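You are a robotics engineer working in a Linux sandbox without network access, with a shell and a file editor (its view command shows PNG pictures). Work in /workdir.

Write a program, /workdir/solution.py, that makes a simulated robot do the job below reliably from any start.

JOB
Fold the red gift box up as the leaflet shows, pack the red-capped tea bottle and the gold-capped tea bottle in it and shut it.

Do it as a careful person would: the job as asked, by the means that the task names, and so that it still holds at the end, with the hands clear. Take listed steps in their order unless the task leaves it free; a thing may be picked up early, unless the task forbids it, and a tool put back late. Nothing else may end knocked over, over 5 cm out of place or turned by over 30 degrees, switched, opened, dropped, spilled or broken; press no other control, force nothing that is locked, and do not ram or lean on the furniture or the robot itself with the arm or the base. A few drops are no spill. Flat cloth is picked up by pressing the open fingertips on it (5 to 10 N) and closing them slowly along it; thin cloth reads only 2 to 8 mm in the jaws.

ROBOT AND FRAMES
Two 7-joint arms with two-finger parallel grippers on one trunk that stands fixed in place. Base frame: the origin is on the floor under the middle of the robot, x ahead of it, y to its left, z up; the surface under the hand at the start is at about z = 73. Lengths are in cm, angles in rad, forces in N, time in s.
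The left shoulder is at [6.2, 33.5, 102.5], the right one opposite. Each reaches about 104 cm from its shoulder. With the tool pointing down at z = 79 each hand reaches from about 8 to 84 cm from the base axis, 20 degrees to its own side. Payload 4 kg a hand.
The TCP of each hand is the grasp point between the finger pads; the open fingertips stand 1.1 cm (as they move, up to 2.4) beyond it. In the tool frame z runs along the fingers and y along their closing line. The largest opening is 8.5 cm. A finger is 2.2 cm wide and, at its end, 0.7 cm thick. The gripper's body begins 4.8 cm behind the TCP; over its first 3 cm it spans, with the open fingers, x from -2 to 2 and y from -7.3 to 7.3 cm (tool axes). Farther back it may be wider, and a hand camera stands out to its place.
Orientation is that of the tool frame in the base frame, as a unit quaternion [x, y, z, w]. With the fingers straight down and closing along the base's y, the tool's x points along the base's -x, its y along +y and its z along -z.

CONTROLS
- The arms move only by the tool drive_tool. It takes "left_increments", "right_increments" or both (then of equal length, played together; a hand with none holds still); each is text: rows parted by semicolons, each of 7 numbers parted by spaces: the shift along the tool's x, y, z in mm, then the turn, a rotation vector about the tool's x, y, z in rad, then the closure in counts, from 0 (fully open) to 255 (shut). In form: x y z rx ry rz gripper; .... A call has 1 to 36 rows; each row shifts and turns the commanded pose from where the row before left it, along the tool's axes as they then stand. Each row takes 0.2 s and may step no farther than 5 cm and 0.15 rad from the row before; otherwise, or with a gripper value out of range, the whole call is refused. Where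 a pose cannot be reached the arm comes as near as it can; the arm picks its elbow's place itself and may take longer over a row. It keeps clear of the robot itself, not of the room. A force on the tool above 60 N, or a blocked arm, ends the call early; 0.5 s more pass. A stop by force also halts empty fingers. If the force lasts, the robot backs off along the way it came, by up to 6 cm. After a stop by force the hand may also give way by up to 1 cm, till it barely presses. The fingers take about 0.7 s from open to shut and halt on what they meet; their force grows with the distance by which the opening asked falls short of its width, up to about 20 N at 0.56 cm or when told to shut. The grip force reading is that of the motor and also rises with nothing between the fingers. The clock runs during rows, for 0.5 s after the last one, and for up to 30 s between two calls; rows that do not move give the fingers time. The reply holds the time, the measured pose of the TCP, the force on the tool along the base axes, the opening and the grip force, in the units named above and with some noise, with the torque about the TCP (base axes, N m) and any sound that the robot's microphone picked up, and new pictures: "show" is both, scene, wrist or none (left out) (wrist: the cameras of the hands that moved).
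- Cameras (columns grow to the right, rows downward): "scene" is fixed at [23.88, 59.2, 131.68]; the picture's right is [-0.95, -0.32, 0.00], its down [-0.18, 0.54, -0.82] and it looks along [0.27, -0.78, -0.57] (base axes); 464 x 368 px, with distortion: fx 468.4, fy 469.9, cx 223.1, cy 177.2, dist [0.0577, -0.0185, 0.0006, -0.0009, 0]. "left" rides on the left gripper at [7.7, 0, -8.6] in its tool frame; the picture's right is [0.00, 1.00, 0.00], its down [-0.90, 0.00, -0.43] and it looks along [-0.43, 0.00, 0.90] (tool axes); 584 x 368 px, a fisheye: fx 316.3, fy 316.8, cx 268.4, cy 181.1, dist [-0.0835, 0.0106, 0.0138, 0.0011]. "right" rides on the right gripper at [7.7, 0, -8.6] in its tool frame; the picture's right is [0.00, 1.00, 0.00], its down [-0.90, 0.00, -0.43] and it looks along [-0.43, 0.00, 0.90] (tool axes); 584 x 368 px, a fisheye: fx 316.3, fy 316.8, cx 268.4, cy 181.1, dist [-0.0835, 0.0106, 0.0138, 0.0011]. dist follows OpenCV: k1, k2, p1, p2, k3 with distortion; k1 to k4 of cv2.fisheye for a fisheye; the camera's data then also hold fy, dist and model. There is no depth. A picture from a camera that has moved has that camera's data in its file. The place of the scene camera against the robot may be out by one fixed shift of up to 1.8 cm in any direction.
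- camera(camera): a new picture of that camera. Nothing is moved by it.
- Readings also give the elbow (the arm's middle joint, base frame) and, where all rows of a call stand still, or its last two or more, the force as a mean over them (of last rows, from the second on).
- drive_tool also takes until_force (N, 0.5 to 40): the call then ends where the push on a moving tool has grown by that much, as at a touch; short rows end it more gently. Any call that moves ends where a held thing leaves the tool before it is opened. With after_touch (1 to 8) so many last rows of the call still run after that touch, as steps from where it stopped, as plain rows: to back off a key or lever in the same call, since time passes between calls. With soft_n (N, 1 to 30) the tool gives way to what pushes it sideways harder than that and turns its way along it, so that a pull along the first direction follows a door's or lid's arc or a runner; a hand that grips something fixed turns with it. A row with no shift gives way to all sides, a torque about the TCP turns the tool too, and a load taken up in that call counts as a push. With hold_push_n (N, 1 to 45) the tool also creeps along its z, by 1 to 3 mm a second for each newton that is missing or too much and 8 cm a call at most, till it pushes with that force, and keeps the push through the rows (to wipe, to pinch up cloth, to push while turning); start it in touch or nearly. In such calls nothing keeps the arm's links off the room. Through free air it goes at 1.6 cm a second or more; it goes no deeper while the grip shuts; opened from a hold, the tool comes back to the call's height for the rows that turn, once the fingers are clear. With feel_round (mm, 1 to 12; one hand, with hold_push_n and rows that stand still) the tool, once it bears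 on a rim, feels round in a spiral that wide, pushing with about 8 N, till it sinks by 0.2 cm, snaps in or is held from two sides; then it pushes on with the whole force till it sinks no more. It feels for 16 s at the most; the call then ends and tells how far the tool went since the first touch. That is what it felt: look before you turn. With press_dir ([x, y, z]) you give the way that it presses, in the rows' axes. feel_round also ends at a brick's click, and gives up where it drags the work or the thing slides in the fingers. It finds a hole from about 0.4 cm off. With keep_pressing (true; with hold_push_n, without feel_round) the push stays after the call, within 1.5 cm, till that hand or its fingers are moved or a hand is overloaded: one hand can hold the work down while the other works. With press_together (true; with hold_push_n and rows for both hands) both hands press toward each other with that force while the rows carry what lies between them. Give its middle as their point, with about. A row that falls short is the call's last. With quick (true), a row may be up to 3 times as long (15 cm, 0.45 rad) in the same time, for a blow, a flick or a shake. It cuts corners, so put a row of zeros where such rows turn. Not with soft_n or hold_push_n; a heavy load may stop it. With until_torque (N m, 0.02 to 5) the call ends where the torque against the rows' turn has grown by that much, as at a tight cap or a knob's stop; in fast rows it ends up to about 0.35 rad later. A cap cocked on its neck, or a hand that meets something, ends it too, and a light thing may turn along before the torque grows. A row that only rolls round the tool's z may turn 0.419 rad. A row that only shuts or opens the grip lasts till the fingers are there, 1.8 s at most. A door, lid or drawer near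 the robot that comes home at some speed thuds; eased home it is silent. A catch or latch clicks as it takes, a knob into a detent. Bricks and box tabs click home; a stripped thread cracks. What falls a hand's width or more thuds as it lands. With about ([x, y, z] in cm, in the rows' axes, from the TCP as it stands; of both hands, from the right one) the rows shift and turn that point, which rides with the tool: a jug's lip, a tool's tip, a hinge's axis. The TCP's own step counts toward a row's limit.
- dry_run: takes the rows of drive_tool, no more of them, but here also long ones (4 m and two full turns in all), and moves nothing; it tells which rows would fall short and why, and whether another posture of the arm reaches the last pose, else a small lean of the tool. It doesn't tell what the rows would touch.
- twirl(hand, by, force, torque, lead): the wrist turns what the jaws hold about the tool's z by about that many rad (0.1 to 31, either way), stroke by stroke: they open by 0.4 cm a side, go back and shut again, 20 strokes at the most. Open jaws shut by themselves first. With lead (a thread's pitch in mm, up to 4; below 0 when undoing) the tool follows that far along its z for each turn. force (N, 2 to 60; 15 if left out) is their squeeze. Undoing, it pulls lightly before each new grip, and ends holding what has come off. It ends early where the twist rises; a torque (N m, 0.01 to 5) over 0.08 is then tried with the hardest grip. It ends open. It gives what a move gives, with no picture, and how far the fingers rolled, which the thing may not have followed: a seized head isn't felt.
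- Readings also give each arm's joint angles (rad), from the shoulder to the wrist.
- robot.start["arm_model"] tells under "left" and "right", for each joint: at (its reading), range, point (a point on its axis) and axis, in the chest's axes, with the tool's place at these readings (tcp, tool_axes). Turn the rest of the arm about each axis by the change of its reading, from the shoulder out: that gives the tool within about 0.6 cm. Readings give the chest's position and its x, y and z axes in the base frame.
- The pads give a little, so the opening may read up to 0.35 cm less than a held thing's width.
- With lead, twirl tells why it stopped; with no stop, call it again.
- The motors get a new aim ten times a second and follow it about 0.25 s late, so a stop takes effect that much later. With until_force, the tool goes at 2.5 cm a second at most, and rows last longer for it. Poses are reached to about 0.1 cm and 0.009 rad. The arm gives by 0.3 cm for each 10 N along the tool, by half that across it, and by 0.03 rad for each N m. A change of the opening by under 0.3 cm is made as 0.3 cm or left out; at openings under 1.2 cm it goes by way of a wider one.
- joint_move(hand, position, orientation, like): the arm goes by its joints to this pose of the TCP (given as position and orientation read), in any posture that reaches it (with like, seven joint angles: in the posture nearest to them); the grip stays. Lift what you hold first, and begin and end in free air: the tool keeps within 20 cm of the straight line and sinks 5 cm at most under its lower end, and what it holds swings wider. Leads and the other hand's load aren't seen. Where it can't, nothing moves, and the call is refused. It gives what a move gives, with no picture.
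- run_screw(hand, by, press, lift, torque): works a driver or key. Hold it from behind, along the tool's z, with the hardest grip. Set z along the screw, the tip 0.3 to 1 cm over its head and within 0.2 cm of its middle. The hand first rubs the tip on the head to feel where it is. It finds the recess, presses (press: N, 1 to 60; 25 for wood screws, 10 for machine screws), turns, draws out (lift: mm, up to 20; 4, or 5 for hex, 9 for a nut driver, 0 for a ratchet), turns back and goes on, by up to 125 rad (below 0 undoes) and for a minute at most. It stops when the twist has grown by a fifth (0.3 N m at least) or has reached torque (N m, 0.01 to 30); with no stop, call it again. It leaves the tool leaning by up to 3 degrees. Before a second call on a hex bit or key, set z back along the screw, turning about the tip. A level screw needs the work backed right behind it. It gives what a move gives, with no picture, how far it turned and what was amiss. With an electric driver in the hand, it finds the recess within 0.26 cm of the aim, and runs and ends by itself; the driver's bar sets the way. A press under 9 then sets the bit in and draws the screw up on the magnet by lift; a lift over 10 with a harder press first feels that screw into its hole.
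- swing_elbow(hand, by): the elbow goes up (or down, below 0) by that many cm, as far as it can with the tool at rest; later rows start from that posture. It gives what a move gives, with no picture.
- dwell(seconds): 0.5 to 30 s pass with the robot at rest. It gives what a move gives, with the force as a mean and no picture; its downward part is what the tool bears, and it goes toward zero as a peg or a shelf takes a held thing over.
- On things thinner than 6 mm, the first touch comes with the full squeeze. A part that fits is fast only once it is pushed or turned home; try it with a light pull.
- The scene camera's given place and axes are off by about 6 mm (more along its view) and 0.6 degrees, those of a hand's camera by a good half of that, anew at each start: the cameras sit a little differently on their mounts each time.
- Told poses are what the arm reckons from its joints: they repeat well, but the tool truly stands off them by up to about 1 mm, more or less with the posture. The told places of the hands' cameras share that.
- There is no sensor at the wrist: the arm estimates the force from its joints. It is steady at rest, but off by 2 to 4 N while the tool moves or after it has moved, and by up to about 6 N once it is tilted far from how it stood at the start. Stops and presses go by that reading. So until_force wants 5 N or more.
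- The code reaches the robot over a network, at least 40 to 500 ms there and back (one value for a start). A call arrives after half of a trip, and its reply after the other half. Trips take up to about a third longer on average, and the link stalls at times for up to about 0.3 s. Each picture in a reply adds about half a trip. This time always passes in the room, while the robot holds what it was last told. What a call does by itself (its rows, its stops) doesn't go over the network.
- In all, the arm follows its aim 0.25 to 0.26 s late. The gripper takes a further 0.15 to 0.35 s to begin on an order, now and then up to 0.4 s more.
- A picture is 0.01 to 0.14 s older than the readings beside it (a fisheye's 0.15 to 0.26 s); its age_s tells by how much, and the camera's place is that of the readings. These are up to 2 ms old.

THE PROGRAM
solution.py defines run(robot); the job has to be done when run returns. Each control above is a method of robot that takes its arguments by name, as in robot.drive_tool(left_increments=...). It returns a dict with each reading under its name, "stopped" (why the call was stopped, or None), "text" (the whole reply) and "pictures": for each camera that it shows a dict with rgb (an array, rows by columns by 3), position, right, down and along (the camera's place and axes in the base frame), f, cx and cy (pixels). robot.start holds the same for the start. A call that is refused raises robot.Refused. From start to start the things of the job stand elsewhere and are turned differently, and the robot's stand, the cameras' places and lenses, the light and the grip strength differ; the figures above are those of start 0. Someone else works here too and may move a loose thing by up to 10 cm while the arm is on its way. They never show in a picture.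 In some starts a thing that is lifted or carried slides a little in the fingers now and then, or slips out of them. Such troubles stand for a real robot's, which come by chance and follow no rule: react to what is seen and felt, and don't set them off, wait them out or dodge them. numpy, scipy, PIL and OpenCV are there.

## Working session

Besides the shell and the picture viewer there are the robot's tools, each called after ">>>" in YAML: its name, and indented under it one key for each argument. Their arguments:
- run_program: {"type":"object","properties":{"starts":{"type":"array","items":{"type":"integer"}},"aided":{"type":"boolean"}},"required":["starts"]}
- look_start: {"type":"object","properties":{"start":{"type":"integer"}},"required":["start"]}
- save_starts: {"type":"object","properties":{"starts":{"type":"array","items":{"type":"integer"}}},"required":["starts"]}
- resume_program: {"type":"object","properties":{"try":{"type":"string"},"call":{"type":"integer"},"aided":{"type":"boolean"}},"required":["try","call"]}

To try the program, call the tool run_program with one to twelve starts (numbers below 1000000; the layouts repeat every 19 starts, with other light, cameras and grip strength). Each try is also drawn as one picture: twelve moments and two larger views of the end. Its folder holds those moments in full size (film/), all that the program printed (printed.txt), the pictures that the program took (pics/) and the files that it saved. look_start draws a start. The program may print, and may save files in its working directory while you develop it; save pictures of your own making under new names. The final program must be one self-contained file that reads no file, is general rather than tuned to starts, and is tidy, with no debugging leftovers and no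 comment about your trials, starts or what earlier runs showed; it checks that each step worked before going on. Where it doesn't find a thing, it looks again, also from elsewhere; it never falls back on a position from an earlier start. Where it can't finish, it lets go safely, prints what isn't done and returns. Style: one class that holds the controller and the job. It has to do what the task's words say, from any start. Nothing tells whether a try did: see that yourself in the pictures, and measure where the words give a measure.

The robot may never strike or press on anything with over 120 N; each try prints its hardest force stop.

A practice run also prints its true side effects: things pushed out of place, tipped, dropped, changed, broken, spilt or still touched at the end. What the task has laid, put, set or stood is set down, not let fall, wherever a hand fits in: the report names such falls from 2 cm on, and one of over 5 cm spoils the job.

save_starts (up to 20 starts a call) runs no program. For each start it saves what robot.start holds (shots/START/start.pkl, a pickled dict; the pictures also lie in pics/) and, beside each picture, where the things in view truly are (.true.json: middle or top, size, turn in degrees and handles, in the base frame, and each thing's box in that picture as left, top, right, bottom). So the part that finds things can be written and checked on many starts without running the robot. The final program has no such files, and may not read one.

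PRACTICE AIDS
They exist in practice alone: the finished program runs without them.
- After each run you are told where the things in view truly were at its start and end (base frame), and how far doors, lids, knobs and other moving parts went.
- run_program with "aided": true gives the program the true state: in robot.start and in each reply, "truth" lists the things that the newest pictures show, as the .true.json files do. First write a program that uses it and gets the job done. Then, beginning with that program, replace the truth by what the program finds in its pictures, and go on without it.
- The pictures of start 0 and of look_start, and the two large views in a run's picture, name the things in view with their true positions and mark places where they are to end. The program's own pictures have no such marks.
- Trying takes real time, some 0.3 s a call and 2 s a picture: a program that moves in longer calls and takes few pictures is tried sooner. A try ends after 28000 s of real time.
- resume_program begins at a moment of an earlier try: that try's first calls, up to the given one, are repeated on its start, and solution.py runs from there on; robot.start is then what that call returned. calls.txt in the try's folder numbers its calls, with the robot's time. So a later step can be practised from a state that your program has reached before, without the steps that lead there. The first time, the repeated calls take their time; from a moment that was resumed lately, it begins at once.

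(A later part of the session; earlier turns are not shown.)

View /tmp/m116.png

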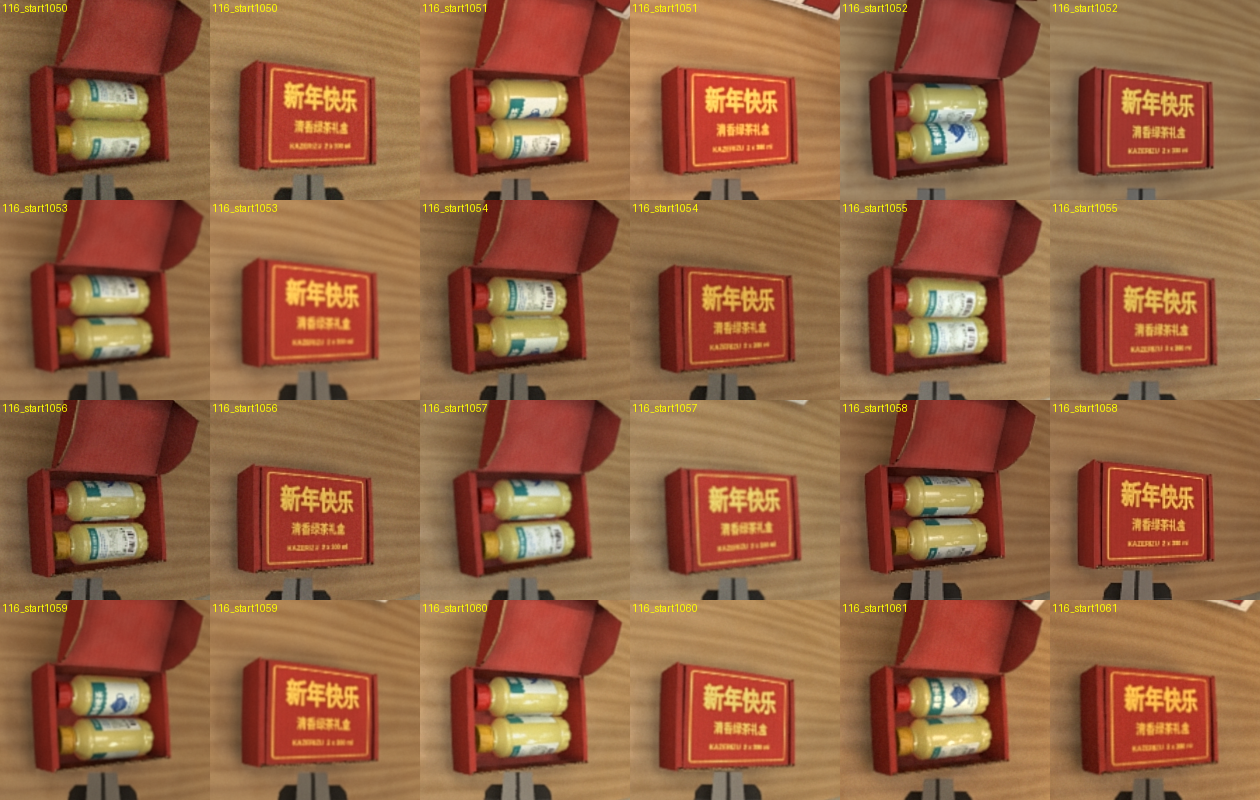

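>>> run_program:
  starts: [1062,1063,1064,1065,1066,1067,1068]

```text
start 1062: the program ran to its end; ended at 1152 s after 460 calls; force stops 0; side effects: none; picture: runs/117_start1062/film.png
truly, at the start (base frame, cm): red gift box middle [42.8, -6.0, 73.1], turned -62.0 degrees; red-capped tea bottle middle [42.8, 32.6, 80.3], turned -109.0 degrees; red gift box inside top [43.2, -5.8, 73.3], turned -62.0 degrees; gold-capped tea bottle middle [54.8, -36.3, 80.3], turned 125.0 degrees; gold bottle cap middle [54.8, -36.3, 87.2], turned 125.0 degrees; red bottle cap middle [42.8, 32.6, 87.2], turned -109.0 degrees; red gift box right wall top middle [50.7, -20.7, 73.1], turned to 0.0 degrees (shut 90.0, open 0.0); red gift box right inner wall middle [52.4, -23.9, 73.1], turned to 0.0 degrees (shut 90.0, open 0.0); red gift box right outer wall middle [49.0, -17.5, 73.1], turned to 0.0 degrees (shut 90.0, open 0.0); red gift box left back ear middle [45.7, 9.5, 73.1], turned to 0.0 degrees (shut 90.0, open 0.0); red gift box right front ear middle [39.9, -21.5, 73.1], turned to -0.0 degrees (shut 90.0, open 0.0); red gift box left wall top middle [34.9, 8.7, 73.1], turned to 0.0 degrees (shut 90.0, open 0.0); red gift box left outer wall middle [36.7, 5.5, 73.1], turned to 0.0 degrees (shut 90.0, open 0.0); red gift box left inner wall middle [33.2, 11.9, 73.1], turned to 0.0 degrees (shut 90.0, open 0.0); red gift box left lid wing middle [55.3, 13.2, 73.1], turned to 0.0 degrees (shut 90.0, open 0.0); red gift box right back ear middle [57.4, -12.2, 73.1], turned to 0.0 degrees (shut 90.0, open 0.0)
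truly, at the end (base frame, cm): red gift box left wall top middle [50.9, 9.0, 79.9], turned to 87.9 degrees (shut 90.0, open 0.0); red gift box right wall top middle [50.6, -9.7, 79.9], turned to 90.0 degrees (shut 90.0, open 0.0); red gift box left lid wing middle [50.9, 8.2, 77.1], turned to 89.1 degrees (shut 90.0, open 0.0); red gift box left outer wall middle [50.9, 9.3, 76.5], turned to 89.6 degrees (shut 90.0, open 0.0); red gift box left inner wall middle [50.9, 8.6, 76.6], turned to 91.4 degrees (shut 90.0, open 0.0); red gift box right lid wing middle [50.6, -8.9, 77.1], turned to 89.1 degrees (shut 90.0, open 0.0); red gift box right outer wall middle [50.6, -10.0, 76.5], turned to 89.6 degrees (shut 90.0, open 0.0); red gift box right inner wall middle [50.6, -9.3, 76.5], turned to 89.4 degrees (shut 90.0, open 0.0); red gift box lid middle [50.8, -0.4, 79.6], turned to 90.9 degrees (shut 90.0, open 0.0); red gift box front wall middle [44.0, -0.2, 76.5], turned to 89.2 degrees (shut 90.0, open 0.0); red gift box back wall middle [57.4, -0.5, 76.5], turned to 91.1 degrees (shut 90.0, open 0.0)
truly, parts that move: red gift box right wall top turns from 90 (shut) to 0 (open) degrees: 0 at the start, 0 to 91.5 on the way, 90 at the end; red gift box right inner wall turns from 90 (shut) to 0 (open) degrees: 0 at the start, 0 to 154.6 on the way, 89.4 at the end; red gift box right outer wall turns from 90 (shut) to 0 (open) degrees: 0 at the start, -0.1 to 90.6 on the way, 89.6 at the end; red gift box left back ear turns from 90 (shut) to 0 (open) degrees: 0 at the start, -0.6 to 151.8 on the way, 89.6 at the end; red gift box right front ear turns from 90 (shut) to 0 (open) degrees: -0 at the start, -0 to 149 on the way, 89.6 at the end; red gift box left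 wall top turns from 90 (shut) to 0 (open) degrees: 0 at the start, 0 to 89.3 on the way, 87.9 at the end; red gift box left outer wall turns from 90 (shut) to 0 (open) degrees: 0 at the start, 0 to 90.5 on the way, 89.6 at the end; red gift box left inner wall turns from 90 (shut) to 0 (open) degrees: 0 at the start, 0 to 154.7 on the way, 91.4 at the end
The box is folded up, packed with both bottles and shut.

start 1063: the program ran to its end; ended at 1140 s after 466 calls; force stops 0; side effects: none; picture: runs/117_start1063/film.png
truly, at the start (base frame, cm): red gift box middle [43.7, 0.8, 73.1], turned -102.0 degrees; red-capped tea bottle middle [46.2, 36.8, 80.3], turned 89.0 degrees; red gift box inside top [44.1, 0.7, 73.3], turned -102.0 degrees; gold-capped tea bottle middle [38.7, -36.0, 80.3], turned 55.0 degrees; red bottle cap middle [46.2, 36.8, 87.2], turned 89.0 degrees; gold bottle cap middle [38.7, -36.0, 87.2], turned 55.0 degrees; red gift box left inner wall middle [47.8, 20.7, 73.1], turned to 0.0 degrees (shut 90.0, open 0.0); red gift box left wall top middle [47.1, 17.1, 73.1], turned to 0.0 degrees (shut 90.0, open 0.0); red gift box left outer wall middle [46.3, 13.5, 73.1], turned to 0.0 degrees (shut 90.0, open 0.0); red gift box left back ear middle [55.9, 10.8, 73.1], turned to 0.0 degrees (shut 90.0, open 0.0); red gift box left front ear middle [36.5, 14.8, 73.1], turned to -0.0 degrees (shut 90.0, open 0.0); red gift box left lid wing middle [65.6, 7.5, 73.1], turned to 0.0 degrees (shut 90.0, open 0.0); red gift box right inner wall middle [39.6, -19.1, 73.1], turned to 0.0 degrees (shut 90.0, open 0.0); red gift box right back ear middle [50.9, -13.3, 73.1], turned to 0.0 degrees (shut 90.0, open 0.0);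 red gift box right wall top middle [40.3, -15.6, 73.1], turned to 0.0 degrees (shut 90.0, open 0.0); red gift box right outer wall middle [41.1, -12.0, 73.1], turned to 0.0 degrees (shut 90.0, open 0.0)
truly, at the end (base frame, cm): red gift box left wall top middle [51.8, 8.9, 79.8], turned to 92.9 degrees (shut 90.0, open 0.0); red gift box right wall top middle [50.9, -9.7, 79.9], turned to 89.9 degrees (shut 90.0, open 0.0); red gift box left lid wing middle [51.8, 8.2, 77.1], turned to 89.1 degrees (shut 90.0, open 0.0); red gift box left outer wall middle [51.8, 9.3, 76.5], turned to 89.6 degrees (shut 90.0, open 0.0); red gift box left inner wall middle [51.8, 8.6, 76.5], turned to 86.5 degrees (shut 90.0, open 0.0); red gift box right lid wing middle [50.9, -8.9, 77.1], turned to 89.1 degrees (shut 90.0, open 0.0); red gift box right outer wall middle [50.9, -10.0, 76.5], turned to 89.6 degrees (shut 90.0, open 0.0); red gift box right inner wall middle [50.9, -9.3, 76.5], turned to 89.5 degrees (shut 90.0, open 0.0); red gift box lid middle [51.4, -0.4, 79.6], turned to 90.9 degrees (shut 90.0, open 0.0); red gift box front wall middle [44.6, 0.0, 76.5], turned to 89.3 degrees (shut 90.0, open 0.0); red gift box back wall middle [58.0, -0.7, 76.5], turned to 91.1 degrees (shut 90.0, open 0.0); gift box leaflet middle [88.9, -12.0, 86.3], turned -92.0 degrees
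truly, parts that move: red gift box left inner wall turns from 90 (shut) to 0 (open) degrees: 0 at the start, 0 to 154.7 on the way, 86.5 at the end; red gift box left wall top turns from 90 (shut) to 0 (open) degrees: 0 at the start, 0 to 93 on the way, 92.9 at the end; red gift box left outer wall turns from 90 (shut) to 0 (open) degrees: 0 at the start, 0 to 90.5 on the way, 89.6 at the end; red gift box left back ear turns from 90 (shut) to 0 (open) degrees: 0 at the start, -0.4 to 149.1 on the way, 89.6 at the end; red gift box left front ear turns from 90 (shut) to 0 (open) degrees: -0 at the start, -0 to 151.1 on the way, 89.6 at the end; red gift box left lid wing turns from 90 (shut) to 0 (open) degrees: 0 at the start, 0 to 144 on the way, 89.1 at the end; red gift box right inner wall turns from 90 (shut) to 0 (open) degrees: 0 at the start, 0 to 154.7 on the way, 89.5 at the end; red gift box right back ear turns from 90 (shut) to 0 (open) degrees: 0 at the start, -0.4 to 147.1 on the way, 89.6 at the end
The box is folded up, packed with both bottles and shut.

start 1064: the program ran to its end; ended at 1255 s after 474 calls; force stops 0; side effects: none; picture: runs/117_start1064/film.png
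truly, at the start (base frame, cm): red gift box middle [31.9, -11.8, 73.1], turned -88.0 degrees; red-capped tea bottle middle [47.5, 17.4, 80.3], turned -165.0 degrees; red gift box inside top [32.3, -11.8, 73.3], turned -88.0 degrees; gold-capped tea bottle middle [58.3, -36.5, 80.3], turned 162.0 degrees; red bottle cap middle [47.5, 17.4, 87.2], turned -165.0 degrees; gold bottle cap middle [58.3, -36.5, 87.2], turned 162.0 degrees; red gift box left lid wing middle [51.6, 0.0, 73.1], turned to 0.0 degrees (shut 90.0, open 0.0); red gift box right inner wall middle [32.7, -32.1, 73.1], turned to 0.0 degrees (shut 90.0, open 0.0); red gift box left back ear middle [41.4, 0.9, 73.1], turned to 0.0 degrees (shut 90.0, open 0.0); red gift box right back ear middle [42.3, -23.7, 73.1], turned to 0.0 degrees (shut 90.0, open 0.0); red gift box right lid wing middle [52.4, -22.1, 73.1], turned to 0.0 degrees (shut 90.0, open 0.0); red gift box right wall top middle [32.5, -28.5, 73.1], turned to 0.0 degrees (shut 90.0, open 0.0); red gift box right outer wall middle [32.4, -24.8, 73.1], turned to 0.0 degrees (shut 90.0, open 0.0); red gift box lid middle [51.8, -11.1, 73.1], turned to -0.0 degrees (shut 90.0, open 0.0); red gift box left inner wall middle [31.1, 8.5, 73.1], turned to 0.0 degrees (shut 90.0, open 0.0); red gift box left wall top middle [31.3, 4.9, 73.1], turned to 0.0 degrees (shut 90.0, open 0.0)
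truly, at the end (base frame, cm): red gift box left wall top middle [50.9, 9.2, 79.8], turned to 92.9 degrees (shut 90.0, open 0.0); red gift box right wall top middle [50.1, -9.4, 79.9], turned to 88.0 degrees (shut 90.0, open 0.0); red gift box left lid wing middle [50.9, 8.4, 77.1], turned to 89.1 degrees (shut 90.0, open 0.0); red gift box left outer wall middle [50.9, 9.5, 76.5], turned to 89.6 degrees (shut 90.0, open 0.0); red gift box right lid wing middle [50.1, -8.6, 77.1], turned to 89.1 degrees (shut 90.0, open 0.0); red gift box left inner wall middle [50.9, 8.8, 76.5], turned to 86.5 degrees (shut 90.0, open 0.0); red gift box right outer wall middle [50.0, -9.7, 76.5], turned to 89.6 degrees (shut 90.0, open 0.0); red gift box right inner wall middle [50.1, -9.0, 76.6], turned to 91.4 degrees (shut 90.0, open 0.0); red gift box lid middle [50.5, -0.1, 79.6], turned to 90.9 degrees (shut 90.0, open 0.0); red gift box front wall middle [43.8, 0.2, 76.5], turned to 89.2 degrees (shut 90.0, open 0.0); red gift box back wall middle [57.1, -0.4, 76.5], turned to 91.1 degrees (shut 90.0, open 0.0); gift box leaflet middle [78.9, -8.3, 86.3], turned -88.0 degrees
truly, parts that move: red gift box left lid wing turns from 90 (shut) to 0 (open) degrees: 0 at the start, 0 to 144.5 on the way, 89.1 at the end; red gift box right inner wall turns from 90 (shut) to 0 (open) degrees: 0 at the start, 0 to 154.7 on the way, 91.4 at the end; red gift box left back ear turns from 90 (shut) to 0 (open) degrees: 0 at the start, -0.5 to 150.4 on the way, 89.6 at the end; red gift box right back ear turns from 90 (shut) to 0 (open) degrees: 0 at the start, -0.5 to 146.8 on the way, 89.6 at the end; red gift box right lid wing turns from 90 (shut) to 0 (open) degrees: 0 at the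 start, -2.7 to 147.2 on the way, 89.1 at the end; red gift box right wall top turns from 90 (shut) to 0 (open) degrees: 0 at the start, 0 to 89.4 on the way, 88 at the end; red gift box right outer wall turns from 90 (shut) to 0 (open) degrees: 0 at the start, -0.1 to 90.5 on the way, 89.6 at the end; red gift box lid turns from 90 (shut) to 0 (open) degrees: -0 at the start, -107.5 to 90.9 on the way, 90.9 at the end
The box is folded up, packed with both bottles and shut.

start 1065: the program ran to its end; ended at 1150 s after 484 calls; force stops 0; side effects: none; picture: runs/117_start1065/film.png
truly, at the start (base frame, cm): red gift box middle [48.9, 3.2, 73.1], turned -178.0 degrees; red-capped tea bottle middle [57.6, 35.8, 80.3], turned 145.0 degrees; red gift box inside top [48.9, 2.8, 73.3], turned -178.0 degrees; gold-capped tea bottle middle [52.3, -40.4, 80.3], turned 162.0 degrees; red bottle cap middle [57.6, 35.8, 87.2], turned 145.0 degrees; red gift box left front ear middle [60.9, 13.6, 73.1], turned to -0.0 degrees (shut 90.0, open 0.0); red gift box front wall middle [48.6, 13.2, 73.1], turned to 0.0 degrees (shut 90.0, open 0.0); gold bottle cap middle [52.3, -40.4, 87.2], turned 162.0 degrees; red gift box right lid wing middle [38.6, -17.2, 73.1], turned to 0.0 degrees (shut 90.0, open 0.0); red gift box lid middle [49.6, -16.7, 73.1], turned to 0.0 degrees (shut 90.0, open 0.0); red gift box right front ear middle [36.3, 12.7, 73.1], turned to -0.0 degrees (shut 90.0, open 0.0); red gift box tuck flap middle [49.9, -26.2, 73.1], turned to -0.0 degrees (shut 90.0, open 0.0); red gift box right back ear middle [36.9, -7.1, 73.1], turned to 0.0 degrees (shut 90.0, open 0.0); red gift box left outer wall middle [61.9, 3.7,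 73.1], turned to 0.0 degrees (shut 90.0, open 0.0); red gift box back wall middle [49.2, -6.8, 73.1], turned to -0.0 degrees (shut 90.0, open 0.0); red gift box left wall top middle [65.6, 3.8, 73.1], turned to 0.0 degrees (shut 90.0, open 0.0)
truly, at the end (base frame, cm): red gift box left wall top middle [51.1, 9.1, 79.8], turned to 93.0 degrees (shut 90.0, open 0.0); red gift box right wall top middle [50.4, -9.5, 79.9], turned to 90.1 degrees (shut 90.0, open 0.0); red gift box left lid wing middle [51.0, 8.4, 77.1], turned to 89.1 degrees (shut 90.0, open 0.0); red gift box left outer wall middle [51.1, 9.5, 76.5], turned to 89.6 degrees (shut 90.0, open 0.0); red gift box left inner wall middle [51.1, 8.8, 76.5], turned to 86.4 degrees (shut 90.0, open 0.0); red gift box right lid wing middle [50.4, -8.7, 77.1], turned to 89.1 degrees (shut 90.0, open 0.0); red gift box right outer wall middle [50.4, -9.8, 76.5], turned to 89.6 degrees (shut 90.0, open 0.0); red gift box right inner wall middle [50.4, -9.1, 76.5], turned to 89.3 degrees (shut 90.0, open 0.0); red gift box lid middle [50.8, -0.2, 79.6], turned to 90.9 degrees (shut 90.0, open 0.0); red gift box front wall middle [44.0, 0.1, 76.5], turned to 89.2 degrees (shut 90.0, open 0.0); red gift box back wall middle [57.4, -0.4, 76.5], turned to 91.1 degrees (shut 90.0, open 0.0); gift box leaflet middle [84.1, 0.0, 86.3], turned -90.0 degrees
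truly, parts that move: red gift box left front ear turns from 90 (shut) to 0 (open) degrees: -0 at the start, -3.6 to 152 on the way, 89.6 at the end; red gift box front wall turns from 90 (shut) to 0 (open) degrees: 0 at the start, 0 to 136.5 on the way, 89.2 at the end; red gift box right lid wing turns from 90 (shut) to 0 (open) degrees: 0 at the start, -2.6 to 145.8 on the way, 89.1 at the end; red gift box lid turns from 90 (shut) to 0 (open) degrees: 0 at the start, -108.4 to 90.9 on the way, 90.9 at the end; red gift box right front ear turns from 90 (shut) to 0 (open) degrees: -0 at the start, -3.6 to 149.3 on the way, 89.6 at the end; red gift box tuck flap turns from 90 (shut) to 0 (open) degrees: -0 at the start, -0.2 to 142.9 on the way, 88.8 at the end; red gift box right back ear turns from 90 (shut) to 0 (open) degrees: 0 at the start, -0.8 to 146.7 on the way, 89.6 at the end; red gift box left outer wall turns from 90 (shut) to 0 (open) degrees: 0 at the start, 0 to 90.5 on the way, 89.6 at the end
While trying to pack the gold-capped bottle: stopped in row 5 (right hand): the held thing left the tool; the commanded pose is now the measured one.
The box is folded up, packed with both bottles and shut.

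start 1066: the program ran to its end; ended at 1145 s after 465 calls; force stops 0; side effects: none; picture: runs/117_start1066/film.png
truly, at the start (base frame, cm): red gift box middle [46.3, 5.5, 73.1], turned -88.0 degrees; red-capped tea bottle middle [64.8, 30.3, 80.3], turned 122.0 degrees; red gift box inside top [46.7, 5.5, 73.3], turned -88.0 degrees; gold-capped tea bottle middle [43.6, -25.8, 80.3], turned -37.0 degrees; gold bottle cap middle [43.6, -25.8, 87.2], turned -37.0 degrees; red bottle cap middle [64.8, 30.3, 87.2], turned 122.0 degrees; red gift box right inner wall middle [46.9, -14.9, 73.1], turned to 0.0 degrees (shut 90.0, open 0.0); red gift box right wall top middle [46.8, -11.2, 73.1], turned to 0.0 degrees (shut 90.0, open 0.0); red gift box right outer wall middle [46.6, -7.5, 73.1], turned to 0.0 degrees (shut 90.0, open 0.0); red gift box right back ear middle [56.5, -6.6, 73.1], turned to 0.0 degrees (shut 90.0, open 0.0); red gift box left inner wall middle [45.7, 25.8, 73.1], turned to 0.0 degrees (shut 90.0, open 0.0); red gift box left wall top middle [45.8, 22.1, 73.1], turned to 0.0 degrees (shut 90.0, open 0.0); red gift box right front ear middle [36.7, -7.1, 73.1], turned to -0.0 degrees (shut 90.0, open 0.0); red gift box left outer wall middle [45.9, 18.4, 73.1], turned to 0.0 degrees (shut 90.0, open 0.0); red gift box right lid wing middle [66.7, -5.0, 73.1], turned to 0.0 degrees (shut 90.0, open 0.0); red gift box left back ear middle [55.8, 18.1, 73.1], turned to 0.0 degrees (shut 90.0, open 0.0)
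truly, at the end (base frame, cm): red gift box middle [50.9, -0.5, 73.1], turned -91.0 degrees; red gift box left wall top middle [51.2, 8.8, 79.9], turned to 87.2 degrees (shut 90.0, open 0.0); red gift box right wall top middle [50.7, -9.8, 79.9], turned to 87.9 degrees (shut 90.0, open 0.0); red gift box left lid wing middle [51.1, 8.0, 77.1], turned to 89.1 degrees (shut 90.0, open 0.0); red gift box left outer wall middle [51.2, 9.1, 76.5], turned to 89.6 degrees (shut 90.0, open 0.0); red gift box left inner wall middle [51.1, 8.4, 76.6], turned to 92.2 degrees (shut 90.0, open 0.0); red gift box right lid wing middle [50.7, -9.0, 77.1], turned to 89.1 degrees (shut 90.0, open 0.0); red gift box right outer wall middle [50.7, -10.2, 76.5], turned to 89.6 degrees (shut 90.0, open 0.0); red gift box right inner wall middle [50.7, -9.4, 76.6], turned to 91.4 degrees (shut 90.0, open 0.0); red gift box lid middle [51.0, -0.5, 79.6], turned to 90.9 degrees (shut 90.0, open 0.0); red gift box front wall middle [44.2, -0.4, 76.5], turned to 89.2 degrees (shut 90.0, open 0.0); red gift box back wall middle [57.6, -0.7, 76.5], turned to 91.1 degrees (shut 90.0, open 0.0)
truly, parts that move: red gift box right inner wall turns from 90 (shut) to 0 (open) degrees: 0 at the start, 0 to 153.5 on the way, 91.4 at the end; red gift box right wall top turns from 90 (shut) to 0 (open) degrees: 0 at the start, 0 to 89.5 on the way, 87.9 at the end; red gift box right outer wall turns from 90 (shut) to 0 (open) degrees: 0 at the start, 0 to 90.5 on the way, 89.6 at the end; red gift box right back ear turns from 90 (shut) to 0 (open) degrees: 0 at the start, -0.3 to 146.5 on the way, 89.6 at the end; red gift box left inner wall turns from 90 (shut) to 0 (open) degrees: 0 at the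 start, 0 to 150.3 on the way, 92.2 at the end; red gift box left wall top turns from 90 (shut) to 0 (open) degrees: 0 at the start, 0 to 88.6 on the way, 87.2 at the end; red gift box right front ear turns from 90 (shut) to 0 (open) degrees: -0 at the start, -0 to 148 on the way, 89.6 at the end; red gift box left outer wall turns from 90 (shut) to 0 (open) degrees: 0 at the start, 0 to 90.5 on the way, 89.6 at the end
The box is folded up, packed with both bottles and shut.

start 1067: the program ran to its end; ended at 933 s after 313 calls; force stops 0; side effects: none; picture: runs/117_start1067/film.png
truly, at the start (base frame, cm): red gift box middle [44.4, 3.2, 73.1], turned -121.0 degrees; red-capped tea bottle middle [58.1, 43.1, 80.3], turned -9.0 degrees; red gift box inside top [44.8, 2.9, 73.3], turned -121.0 degrees; gold-capped tea bottle middle [65.6, -23.6, 80.3], turned -139.0 degrees; gold bottle cap middle [65.6, -23.6, 87.2], turned -139.0 degrees; red bottle cap middle [58.1, 43.1, 87.2], turned -9.0 degrees; red gift box left inner wall middle [55.0, 20.5, 73.1], turned to 0.0 degrees (shut 90.0, open 0.0); red gift box left wall top middle [53.1, 17.4, 73.1], turned to 0.0 degrees (shut 90.0, open 0.0); red gift box left outer wall middle [51.2, 14.3, 73.1], turned to 0.0 degrees (shut 90.0, open 0.0); red gift box left front ear middle [42.4, 18.8, 73.1], turned to -0.0 degrees (shut 90.0, open 0.0); red gift box right lid wing middle [55.9, -16.7, 73.1], turned to 0.0 degrees (shut 90.0, open 0.0); red gift box right back ear middle [46.5, -12.5, 73.1], turned to 0.0 degrees (shut 90.0, open 0.0); red gift box back wall middle [53.0, -2.1, 73.1], turned to -0.0 degrees (shut 90.0, open 0.0); red gift box lid middle [61.5, -7.2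, 73.1], turned to -0.0 degrees (shut 90.0, open 0.0); red gift box left back ear middle [59.3, 8.5, 73.1], turned to 0.0 degrees (shut 90.0, open 0.0); red gift box front wall middle [35.9, 8.4, 73.1], turned to 0.0 degrees (shut 90.0, open 0.0)
truly, at the end (base frame, cm): red gift box middle [50.3, 0.2, 73.1], turned -90.0 degrees; red-capped tea bottle middle [63.0, 45.1, 80.3], turned -9.0 degrees; red gift box inside top [50.7, 0.2, 73.3], turned -90.0 degrees; gold-capped tea bottle middle [62.8, -39.4, 80.3], turned -139.0 degrees; red gift box right lid wing middle [64.0, -10.9, 84.5], turned to 0.1 degrees (shut 90.0, open 0.0); red gift box tuck flap middle [68.9, 0.2, 92.5], turned to 0.6 degrees (shut 90.0, open 0.0); red gift box left lid wing middle [64.0, 11.2, 84.5], turned to 0.3 degrees (shut 90.0, open 0.0); red gift box left front ear middle [44.6, 9.5, 77.4], turned to 90.4 degrees (shut 90.0, open 0.0); gold bottle cap middle [62.8, -39.4, 87.2], turned -139.0 degrees; red gift box right back ear middle [56.1, -9.3, 77.5], turned to 86.5 degrees (shut 90.0, open 0.0); red gift box lid middle [64.0, 0.2, 84.4], turned to 0.5 degrees (shut 90.0, open 0.0); red gift box right front ear middle [44.6, -9.2, 77.4], turned to 87.6 degrees (shut 90.0, open 0.0); red gift box left back ear middle [56.1, 9.5, 77.5], turned to 89.8 degrees (shut 90.0, open 0.0); red gift box left wall top middle [50.3, 16.9, 73.2], turned to 0.0 degrees (shut 90.0, open 0.0); red gift box left inner wall middle [50.3, 20.5, 73.2], turned to -0.0 degrees (shut 90.0, open 0.0); red gift box left outer wall middle [50.3, 13.2, 73.2], turned to 0.0 degrees (shut 90.0, open 0.0)
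truly, parts that move: red gift box left inner wall turns from 90 (shut) to 0 (open) degrees: 0 at the start, 0 to 0 on the way, -0 at the end; red gift box left wall top turns from 90 (shut) to 0 (open) degrees: 0 at the start, 0 to 0 on the way, 0 at the end; red gift box left outer wall turns from 90 (shut) to 0 (open) degrees: 0 at the start, 0 to 0.8 on the way, 0 at the end; red gift box left front ear turns from 90 (shut) to 0 (open) degrees: -0 at the start, -2.7 to 152.5 on the way, 90.4 at the end; red gift box right lid wing turns from 90 (shut) to 0 (open) degrees: 0 at the start, 0 to 0.1 on the way, 0.1 at the end; red gift box right back ear turns from 90 (shut) to 0 (open) degrees: 0 at the start, -0.7 to 146.8 on the way, 86.5 at the end; red gift box back wall turns from 90 (shut) to 0 (open) degrees: -0 at the start, -0 to 134.7 on the way, 57.9 at the end; red gift box lid turns from 90 (shut) to 0 (open) degrees: -0 at the start, -0 to 7.1 on the way, 0.5 at the end
While trying to put the red-capped bottle aside: the bottle is not as it was seen.
While trying to put the red-capped bottle aside: the bottle is not as it was seen.
Stopped: could not fold the left ears in. Not done: fold the box up, pack the bottles, shut the box.

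start 1068: the program ran to its end; ended at 1103 s after 468 calls; force stops 0; side effects: none; picture: runs/117_start1068/film.png
truly, at the start (base frame, cm): red gift box middle [49.6, -1.2, 73.1], turned -45.0 degrees; red-capped tea bottle middle [39.3, 37.4, 80.3], turned 105.0 degrees; red gift box inside top [49.8, -0.9, 73.3], turned -45.0 degrees; gold-capped tea bottle middle [48.9, -31.0, 80.3], turned -44.0 degrees; gold bottle cap middle [48.9, -31.0, 87.2], turned -44.0 degrees; red bottle cap middle [39.3, 37.4, 87.2], turned 105.0 degrees; red gift box right front ear middle [51.2, -16.9, 73.1], turned to -0.0 degrees (shut 90.0, open 0.0); red gift box right outer wall middle [58.7, -10.4, 73.1], turned to 0.0 degrees (shut 90.0, open 0.0); red gift box right wall top middle [61.3, -13.0, 73.1], turned to 0.0 degrees (shut 90.0, open 0.0); red gift box right inner wall middle [63.9, -15.6, 73.1], turned to 0.0 degrees (shut 90.0, open 0.0); red gift box front wall middle [42.4, -8.3, 73.1], turned to 0.0 degrees (shut 90.0, open 0.0); red gift box left back ear middle [47.9, 14.5, 73.1], turned to 0.0 degrees (shut 90.0, open 0.0); red gift box left inner wall middle [35.2, 13.2, 73.1], turned to 0.0 degrees (shut 90.0, open 0.0); red gift box left wall top middle [37.8, 10.6, 73.1], turned to 0.0 degrees (shut 90.0, open 0.0); red gift box left outer wall middle [40.4, 8.0, 73.1], turned to 0.0 degrees (shut 90.0, open 0.0); red gift box left lid wing middle [56.0, 20.8, 73.1], turned to 0.0 degrees (shut 90.0, open 0.0)
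truly, at the end (base frame, cm): red gift box left wall top middle [51.3, 9.0, 79.8], turned to 92.9 degrees (shut 90.0, open 0.0); red gift box right wall top middle [50.0, -9.6, 79.9], turned to 90.4 degrees (shut 90.0, open 0.0); red gift box left lid wing middle [51.2, 8.3, 77.1], turned to 89.1 degrees (shut 90.0, open 0.0); red gift box left outer wall middle [51.3, 9.4, 76.5], turned to 89.6 degrees (shut 90.0, open 0.0); red gift box left inner wall middle [51.3, 8.7, 76.5], turned to 86.5 degrees (shut 90.0, open 0.0); red gift box right lid wing middle [50.0, -8.8, 77.1], turned to 89.1 degrees (shut 90.0, open 0.0); red gift box right outer wall middle [50.0, -9.9, 76.5], turned to 89.6 degrees (shut 90.0, open 0.0); red gift box right inner wall middle [50.0, -9.2, 76.5], turned to 89.0 degrees (shut 90.0, open 0.0); red gift box lid middle [50.7, -0.3, 79.6], turned to 90.9 degrees (shut 90.0, open 0.0); red gift box front wall middle [43.9, 0.2, 76.5], turned to 89.2 degrees (shut 90.0, open 0.0); red gift box back wall middle [57.3, -0.7, 76.5], turned to 91.1 degrees (shut 90.0, open 0.0)
truly, parts that move: red gift box right front ear turns from 90 (shut) to 0 (open) degrees: -0 at the start, -1 to 150.7 on the way, 89.6 at the end; red gift box right outer wall turns from 90 (shut) to 0 (open) degrees: 0 at the start, -0.1 to 90.5 on the way, 89.6 at the end; red gift box right wall top turns from 90 (shut) to 0 (open) degrees: 0 at the start, 0 to 91.9 on the way, 90.4 at the end; red gift box right inner wall turns from 90 (shut) to 0 (open) degrees: 0 at the start, 0 to 154.6 on the way, 89 at the end; red gift box front wall turns from 90 (shut) to 0 (open) degrees: 0 at the start, 0 to 134.8 on the way, 89.2 at the end; red gift box left back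 ear turns from 90 (shut) to 0 (open) degrees: 0 at the start, 0 to 150.1 on the way, 89.6 at the end; red gift box left inner wall turns from 90 (shut) to 0 (open) degrees: 0 at the start, 0 to 154.7 on the way, 86.5 at the end; red gift box left wall top turns from 90 (shut) to 0 (open) degrees: 0 at the start, 0 to 93 on the way, 92.9 at the end
The box is folded up, packed with both bottles and shut.
```

View /workdir/runs/117_start1067/film.png

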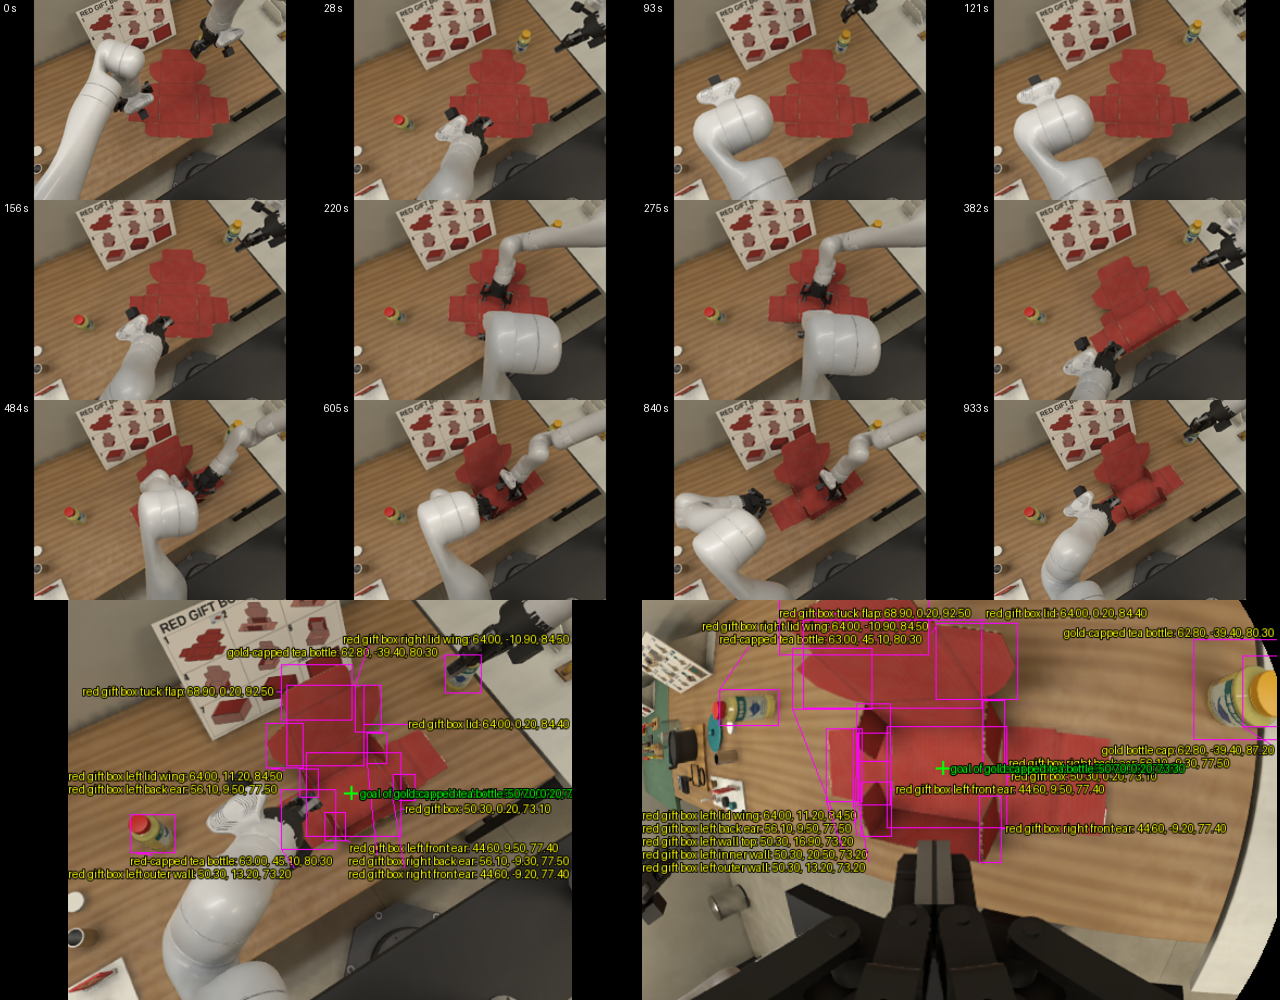

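```bash
cd /workdir && cat runs/117_start1067/printed.txt; ls runs/117_start1067/pics | tr '\n' ' '; wc -l src/*.py; cat src/a_head.py
```

```text
While trying to put the red-capped bottle aside: the bottle is not as it was seen.
While trying to put the red-capped bottle aside: the bottle is not as it was seen.
Stopped: could not fold the left ears in. Not done: fold the box up, pack the bottles, shut the box.
000_left.json 000_left.png 000_right.json 000_right.png 000_scene.json 000_scene.png 009_left.json 009_left.png 009_right.json 009_right.png 014_left.json 014_left.png 014_right.json 014_right.png 019_left.json 019_left.png 019_right.json 019_right.png 025_left.json 025_left.png 025_right.json 025_right.png 031_left.json 031_left.png 031_right.json 031_right.png 036_left.json 036_left.png 036_right.json 036_right.png 037_right.json 037_right.png 051_left.json 051_left.png 051_right.json 051_right.png 052_left.json 052_left.png 059_left.json 059_left.png 059_right.json 059_right.png 064_left.json 064_left.png 064_right.json 064_right.png 065_left.json 065_left.png 072_left.json 072_left.png 072_right.json 072_right.png 077_left.json 077_left.png 077_right.json 077_right.png 078_left.json 078_left.png 092_left.json 092_left.png 092_right.json 092_right.png 097_left.json 097_left.png 097_right.json 097_right.png 101_left.json 101_left.png 101_right.json 101_right.png 102_left.json 102_left.png 102_right.json 102_right.png 129_left.json 129_left.png 129_right.json 129_right.png 131_left.json 131_left.png 131_right.json 131_right.png 157_left.json 157_left.png 157_right.json 157_right.png 158_left.json 158_left.png 168_left.json 168_left.png 168_right.json 168_right.png 170_left.json 170_left.png 170_right.json 170_right.png 187_left.json 187_left.png 187_right.json 187_right.png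 189_left.json 189_left.png 189_right.json 189_right.png 201_left.json 201_left.png 201_right.json 201_right.png 202_right.json 202_right.png 212_left.json 212_left.png 212_right.json 212_right.png 213_left.json 213_left.png 213_right.json 213_right.png 231_left.json 231_left.png 231_right.json 231_right.png 232_left.json 232_left.png 232_right.json 232_right.png 250_left.json 250_left.png 250_right.json 250_right.png 251_left.json 251_left.png 251_right.json 251_right.png 269_left.json 269_left.png 269_right.json 269_right.png 270_left.json 270_left.png 270_right.json 270_right.png 288_left.json 288_left.png 288_right.json 288_right.png 289_left.json 289_left.png 289_right.json 289_right.png 306_left.json 306_left.png 306_right.json 306_right.png 307_left.json 307_left.png 307_right.json 307_right.png 325_left.json 325_left.png 325_right.json 325_right.png 326_left.json 326_left.png 326_right.json 326_right.png 343_left.json 343_left.png 343_right.json 343_right.png 344_left.json 344_left.png 344_right.json 344_right.png 361_left.json 361_left.png 361_right.json 361_right.png   237 src/a_head.py
  132 src/b_arm.py
  287 src/c_see.py
  408 src/d_fold.py
  157 src/e_bottle.py
  119 src/f_job.py
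   24 src/r.py
   82 src/z_dev.py
 1446 total
"""Fold the red gift box, pack the two tea bottles in it and shut it.

Lengths are in cm and angles in degrees. Work on the box is planned in the box frame: its origin lies on the table
under the middle of the box's bottom, u runs to the right along the front wall, v towards the lid and z up.
A key is a goal for one hand: (place of the TCP, rotation of the tool, closure), in the base frame.
"""
import re
from operator import itemgetter
from types import SimpleNamespace

import cv2
import numpy as np
from scipy.ndimage import distance_transform_edt, map_coordinates
from scipy.optimize import least_squares
from scipy.spatial.transform import Rotation

X, Y, Z = np.eye(3)
SCORE = itemgetter(0)
SIDE = {'left': -1, 'right': 1}                 # each hand works the end of the box that has its name
OTHER = {'left': 'right', 'right': 'left'}
TABLE = 73.
PLATFORM = 17.5                                 # the card has to stay ahead of the robot's platform
SHOULDER = {'left': (6.2, 33.5), 'right': (6.2, -33.5)}
POSTURE = [-.2, .4, -.4, 1.5, .15, 1.3, -.5]    # elbow up, wrist not flipped
CAMERA = np.array([7.7, 0, -8.6])               # in the tool frame
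OPEN = 8.5
MOST_ROWS = 36
BOARD = .28
MID = BOARD / 2
CARD_COLOUR = np.float32([176, 69, 59])
LOCKED = ('outer wall', 'wall top', 'inner wall', 'back ear', 'front ear')
CAP_HEIGHT, CAP_WIDTH, BOTTLE_HEIGHT, BOTTLE_RADIUS = 14.2, 4., 15., 2.85
LOW, HIGH = 1.6, 8.                             # a bottle is carried this high over the table, and over a wall


def unit(vector):
    return np.asarray(vector, float) / np.linalg.norm(vector)


def rot(axis, angle):
    return cv2.Rodrigues(unit(axis) * np.radians(angle))[0]


def wrap(angle):
    return (angle + 180) % 360 - 180


def lean(angle, u, v):
    """Direction of fingers that lean from straight down by the angle, their tips towards (u, v)."""
    return unit([u, v, 0]) * np.sin(np.radians(angle)) - Z * np.cos(np.radians(angle))


def tilt(u, v):
    """Direction of the fingers of a hand that stands off by (u, v) for each cm of its height."""
    return unit([-u, -v, -1])


def aim(heading, fingers=-Z):
    """Rotation of the tool: its camera side turned from +v by the heading, then leaned onto the fingers' direction."""
    upright = rot(Z, heading) @ np.column_stack([Y, X, -Z])
    axis = np.cross(-Z, fingers)
    if np.linalg.norm(axis) < 1e-9:
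        return upright
    return rot(axis, np.degrees(np.arccos(-unit(fingers)[2]))) @ upright


BESIDE = aim(0, lean(46, -1, -.25))             # holds the blank down from the right, clear of the lid's swing


def between(hand, start, end, share):
    """The key part of the way from one to another. The wrist rolls the way that avoids its stop."""
    middle = 30 * SIDE[hand] - 90
    headings = []
    for _, turn, _ in (start, end):
        x = aim(0, turn[:, 2]).T @ turn[:, 0]
        headings.append(middle + wrap(np.degrees(np.arctan2(-x[1], x[0])) - middle))
    weights = np.array([1 - share, share])
    return weights @ [start[0], end[0]], aim(weights @ headings, weights @ [start[1][:, 2], end[1][:, 2]]), end[2]


def closure(opening):
    return int(np.clip(round(255 * (1 - opening / OPEN)), 0, 255))


def overhang(opening):
    """How far the fingertips stand beyond the TCP."""
    return np.sqrt(5.75 ** 2 - (opening / 2 - .56) ** 2) - 3.3


def depth(turn, direction, opening=0):
    """How far the corners of the fingertips reach beyond their middle in a direction."""
    corners = np.array([[1.1, opening / 2 + .72, 0], [.7, opening / 2 + 1.3, -.55]])
    along = turn.T @ direction
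    return max(corners @ [abs(along[0]), abs(along[1]), along[2]])


def raised(key, height):
    return key[0] + height * Z, key[1], key[2]


def lifted(key, height):
    """The key, raised if need be to a height over the table."""
    return raised(key, max(0., TABLE + height - key[0][2]))


def gripping(key, opening=0):
    return key[0], key[1], closure(opening)


def viewpoint(eye, target, heading=-90):
    """The key that puts the hand's camera at the eye and the target where the fingers don't hide it."""
    turn = aim(heading, unit(np.subtract(target, eye))) @ rot(Y, 14.4)
    return eye - turn @ CAMERA, turn, closure(0)


def side_viewpoints(x):
    """Keys from which each hand's camera overlooks its side of the table."""
    return {hand: viewpoint(np.array([x, -33 * side, TABLE + 51]), [x + 10, -38 * side, TABLE])
            for hand, side in SIDE.items()}


def trace(corners):
    """Points along a flat outline, about a centimetre apart."""
    corners = np.array([(u, v, MID) for u, v in corners])
    return np.vstack([np.linspace(start, end, int(np.linalg.norm(end - start)) + 1, endpoint=False)
                      for start, end in zip(corners, np.roll(corners, -1, axis=0))])


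def make_panels():
    """The flat blank, as name: (parent or None for the table, point on the hinge, hinge axis, outline)."""
    def whole(half):
        return half + [(-u, v) for u, v in half[::-1]]

    panels = {
        'bottom': (None, (0, 6.7), -X, whole([(9.62, -6.7), (9.62, 6.7)])),
        'front wall': ('bottom', (0, -6.7), -X, whole([(9.3, -13.35), (9.3, -6.7)])),
        'back wall': (None, (0, 6.7), X, whole([(9.3, 6.7), (9.3, 13.4)])),
        'lid': ('back wall', (0, 13.4), X, whole([(8.5, 13.4), (8.5, 26.45)])),
        'tuck': ('lid', (0, 26.45), X, whole([(7.95, 26.45), (7.95, 31.2), (7.5, 32.1), (6.6, 32.5)]))}
    ear = [(9.3, 7.05), (15.2, 7.1), (15.5, 7.4), (15.5, 11.6), (13.3, 13), (9.3, 13.2)]
    for end, side in SIDE.items():
        for name, parent, outline in (
                ('outer wall', 'bottom', [(9.62, -6.75), (16.33, -6.75), (16.33, 6.75), (9.62, 6.75)]),
                ('wall top', end + ' outer wall', [(16.33, -6.4), (17.02, -6.4), (17.02, 6.4), (16.33, 6.4)]),
                ('inner wall', end + ' wall top', [(17.02, -6.4), (23.55, -6.1), (23.55, 6.1), (17.02, 6.4)]),
                ('back ear', 'back wall', ear),
                ('front ear', 'front wall', [(u, -v) for u, v in ear]),
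                ('wing', 'lid', [(8.5, 13.7), (10, 14.1), (12.4, 16.4), (14.1, 19.2), (14.1, 23.8), (8.5, 25.9)])):
            outline = [(side * u, v) for u, v in outline]
            panels[f'{end} {name}'] = (parent, outline[0], -side * Y, outline)
    return {name: (parent, np.array([*pivot, MID]), axis, trace(outline))
            for name, (parent, pivot, axis, outline) in panels.items()}


PANELS = make_panels()
BREAKS = np.cumsum([len(outline) for *_, outline in PANELS.values()])[:-1]


def swing(pivot, axis, angle, point, normal=-Z):
    """A point and a normal, turned about a hinge."""
    turn = rot(axis, angle)
    return pivot + turn @ np.subtract(point, pivot), turn @ normal


def folded(panel, angles, point, normal=-Z):
    """Where a point of the flat blank and its normal go when the panel, its parent and so on turn by the angles."""
    for angle in angles:
        panel, pivot, axis, _ = PANELS[panel]
        point, normal = swing(pivot, axis, angle, point, normal)
    return point, normal


def outlines(angles):
    """The outlines of the panels in the box frame, with the hinges at these angles."""
    frames, result = {None: (np.eye(3), np.zeros(3))}, []
    for angle, (name, (parent, pivot, axis, outline)) in zip(angles, PANELS.items()):
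        (turn, shift), fold = frames[parent], rot(axis, angle)
        turn, shift = frames[name] = turn @ fold, shift + turn @ (pivot - fold @ pivot)
        result.append(outline @ turn.T + shift)
    return np.vstack(result)


def silhouette(pixels, shape):
    """The mask that the panels cover, from the pixels of their outlines."""
    mask = np.zeros(shape, np.uint8)
    for loop in np.split(np.round(16 * pixels).astype(np.int32), BREAKS):
        cv2.fillPoly(mask, [loop], 1, shift=4)
    return mask > 0


def climb(score, state, steps, levels):
    """Hill-climb a score along each coordinate, with ever smaller steps; returns the best score and its state."""
    best = score(state)
    for scale in .5 ** np.arange(levels):
        moves, before = np.diag(scale * np.asarray(steps, float))[np.flatnonzero(steps)], None
        while best != before:
            before = best
            for move in moves:
                best, state = max((best, state), *[(score(trial), trial) for trial in (state + move, state - move)],
                                  key=SCORE)
    return best, state


def sample(image, pixels):
    """An image's values at pixels, 0 beyond its border."""
    return map_coordinates(image, [pixels[..., 1], pixels[..., 0]], output=float, order=1)


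def ramp(values, zero, one):
    return np.clip((values - zero) / (one - zero), 0, 1)


def grid(*axes):
    """All combinations of the values along the axes."""
    return np.stack(np.meshgrid(*axes, indexing='ij'), axis=-1).astype(float)


def rings(*sections):
    """Points round an upright bottle, from its middle, and their normals; a section is (radius, height, slope)."""
    turns = Rotation.from_rotvec(np.outer(np.linspace(0, 2 * np.pi, 12, endpoint=False), Z))
    return (np.vstack([turns.apply([radius, 0, height - BOTTLE_HEIGHT / 2]) for radius, height, _ in sections]),
            np.vstack([turns.apply(rot(Y, -slope) @ X) for *_, slope in sections]))


def bottle_points(poses, part):
    """A part's points and normals for bottles at poses: x and y of the middle, tilt (0 or 90) and heading."""
    turns = Rotation.from_euler('yz', poses[:, 2:], degrees=True).inv().as_matrix()
    middles = np.column_stack([poses[:, :2], TABLE + np.where(poses[:, 2], BOTTLE_RADIUS, BOTTLE_HEIGHT / 2)])
    return middles[:, None] + part[0] @ turns, part[1] @ turns


CAP = rings((1.8, 15, 90), (1.9, 13.6, 0))
TEA = rings((2.3, 12.2, 45), (2.7, 11.3, 25), (2.6, 1, 0))
BODY = rings(*[(2.6, height, 0) for height in (3, 5.5, 8)])
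CELLS = grid(np.arange(10, 100, .5), np.arange(-70, 70, .5), [TABLE])[:, :, 0]
```

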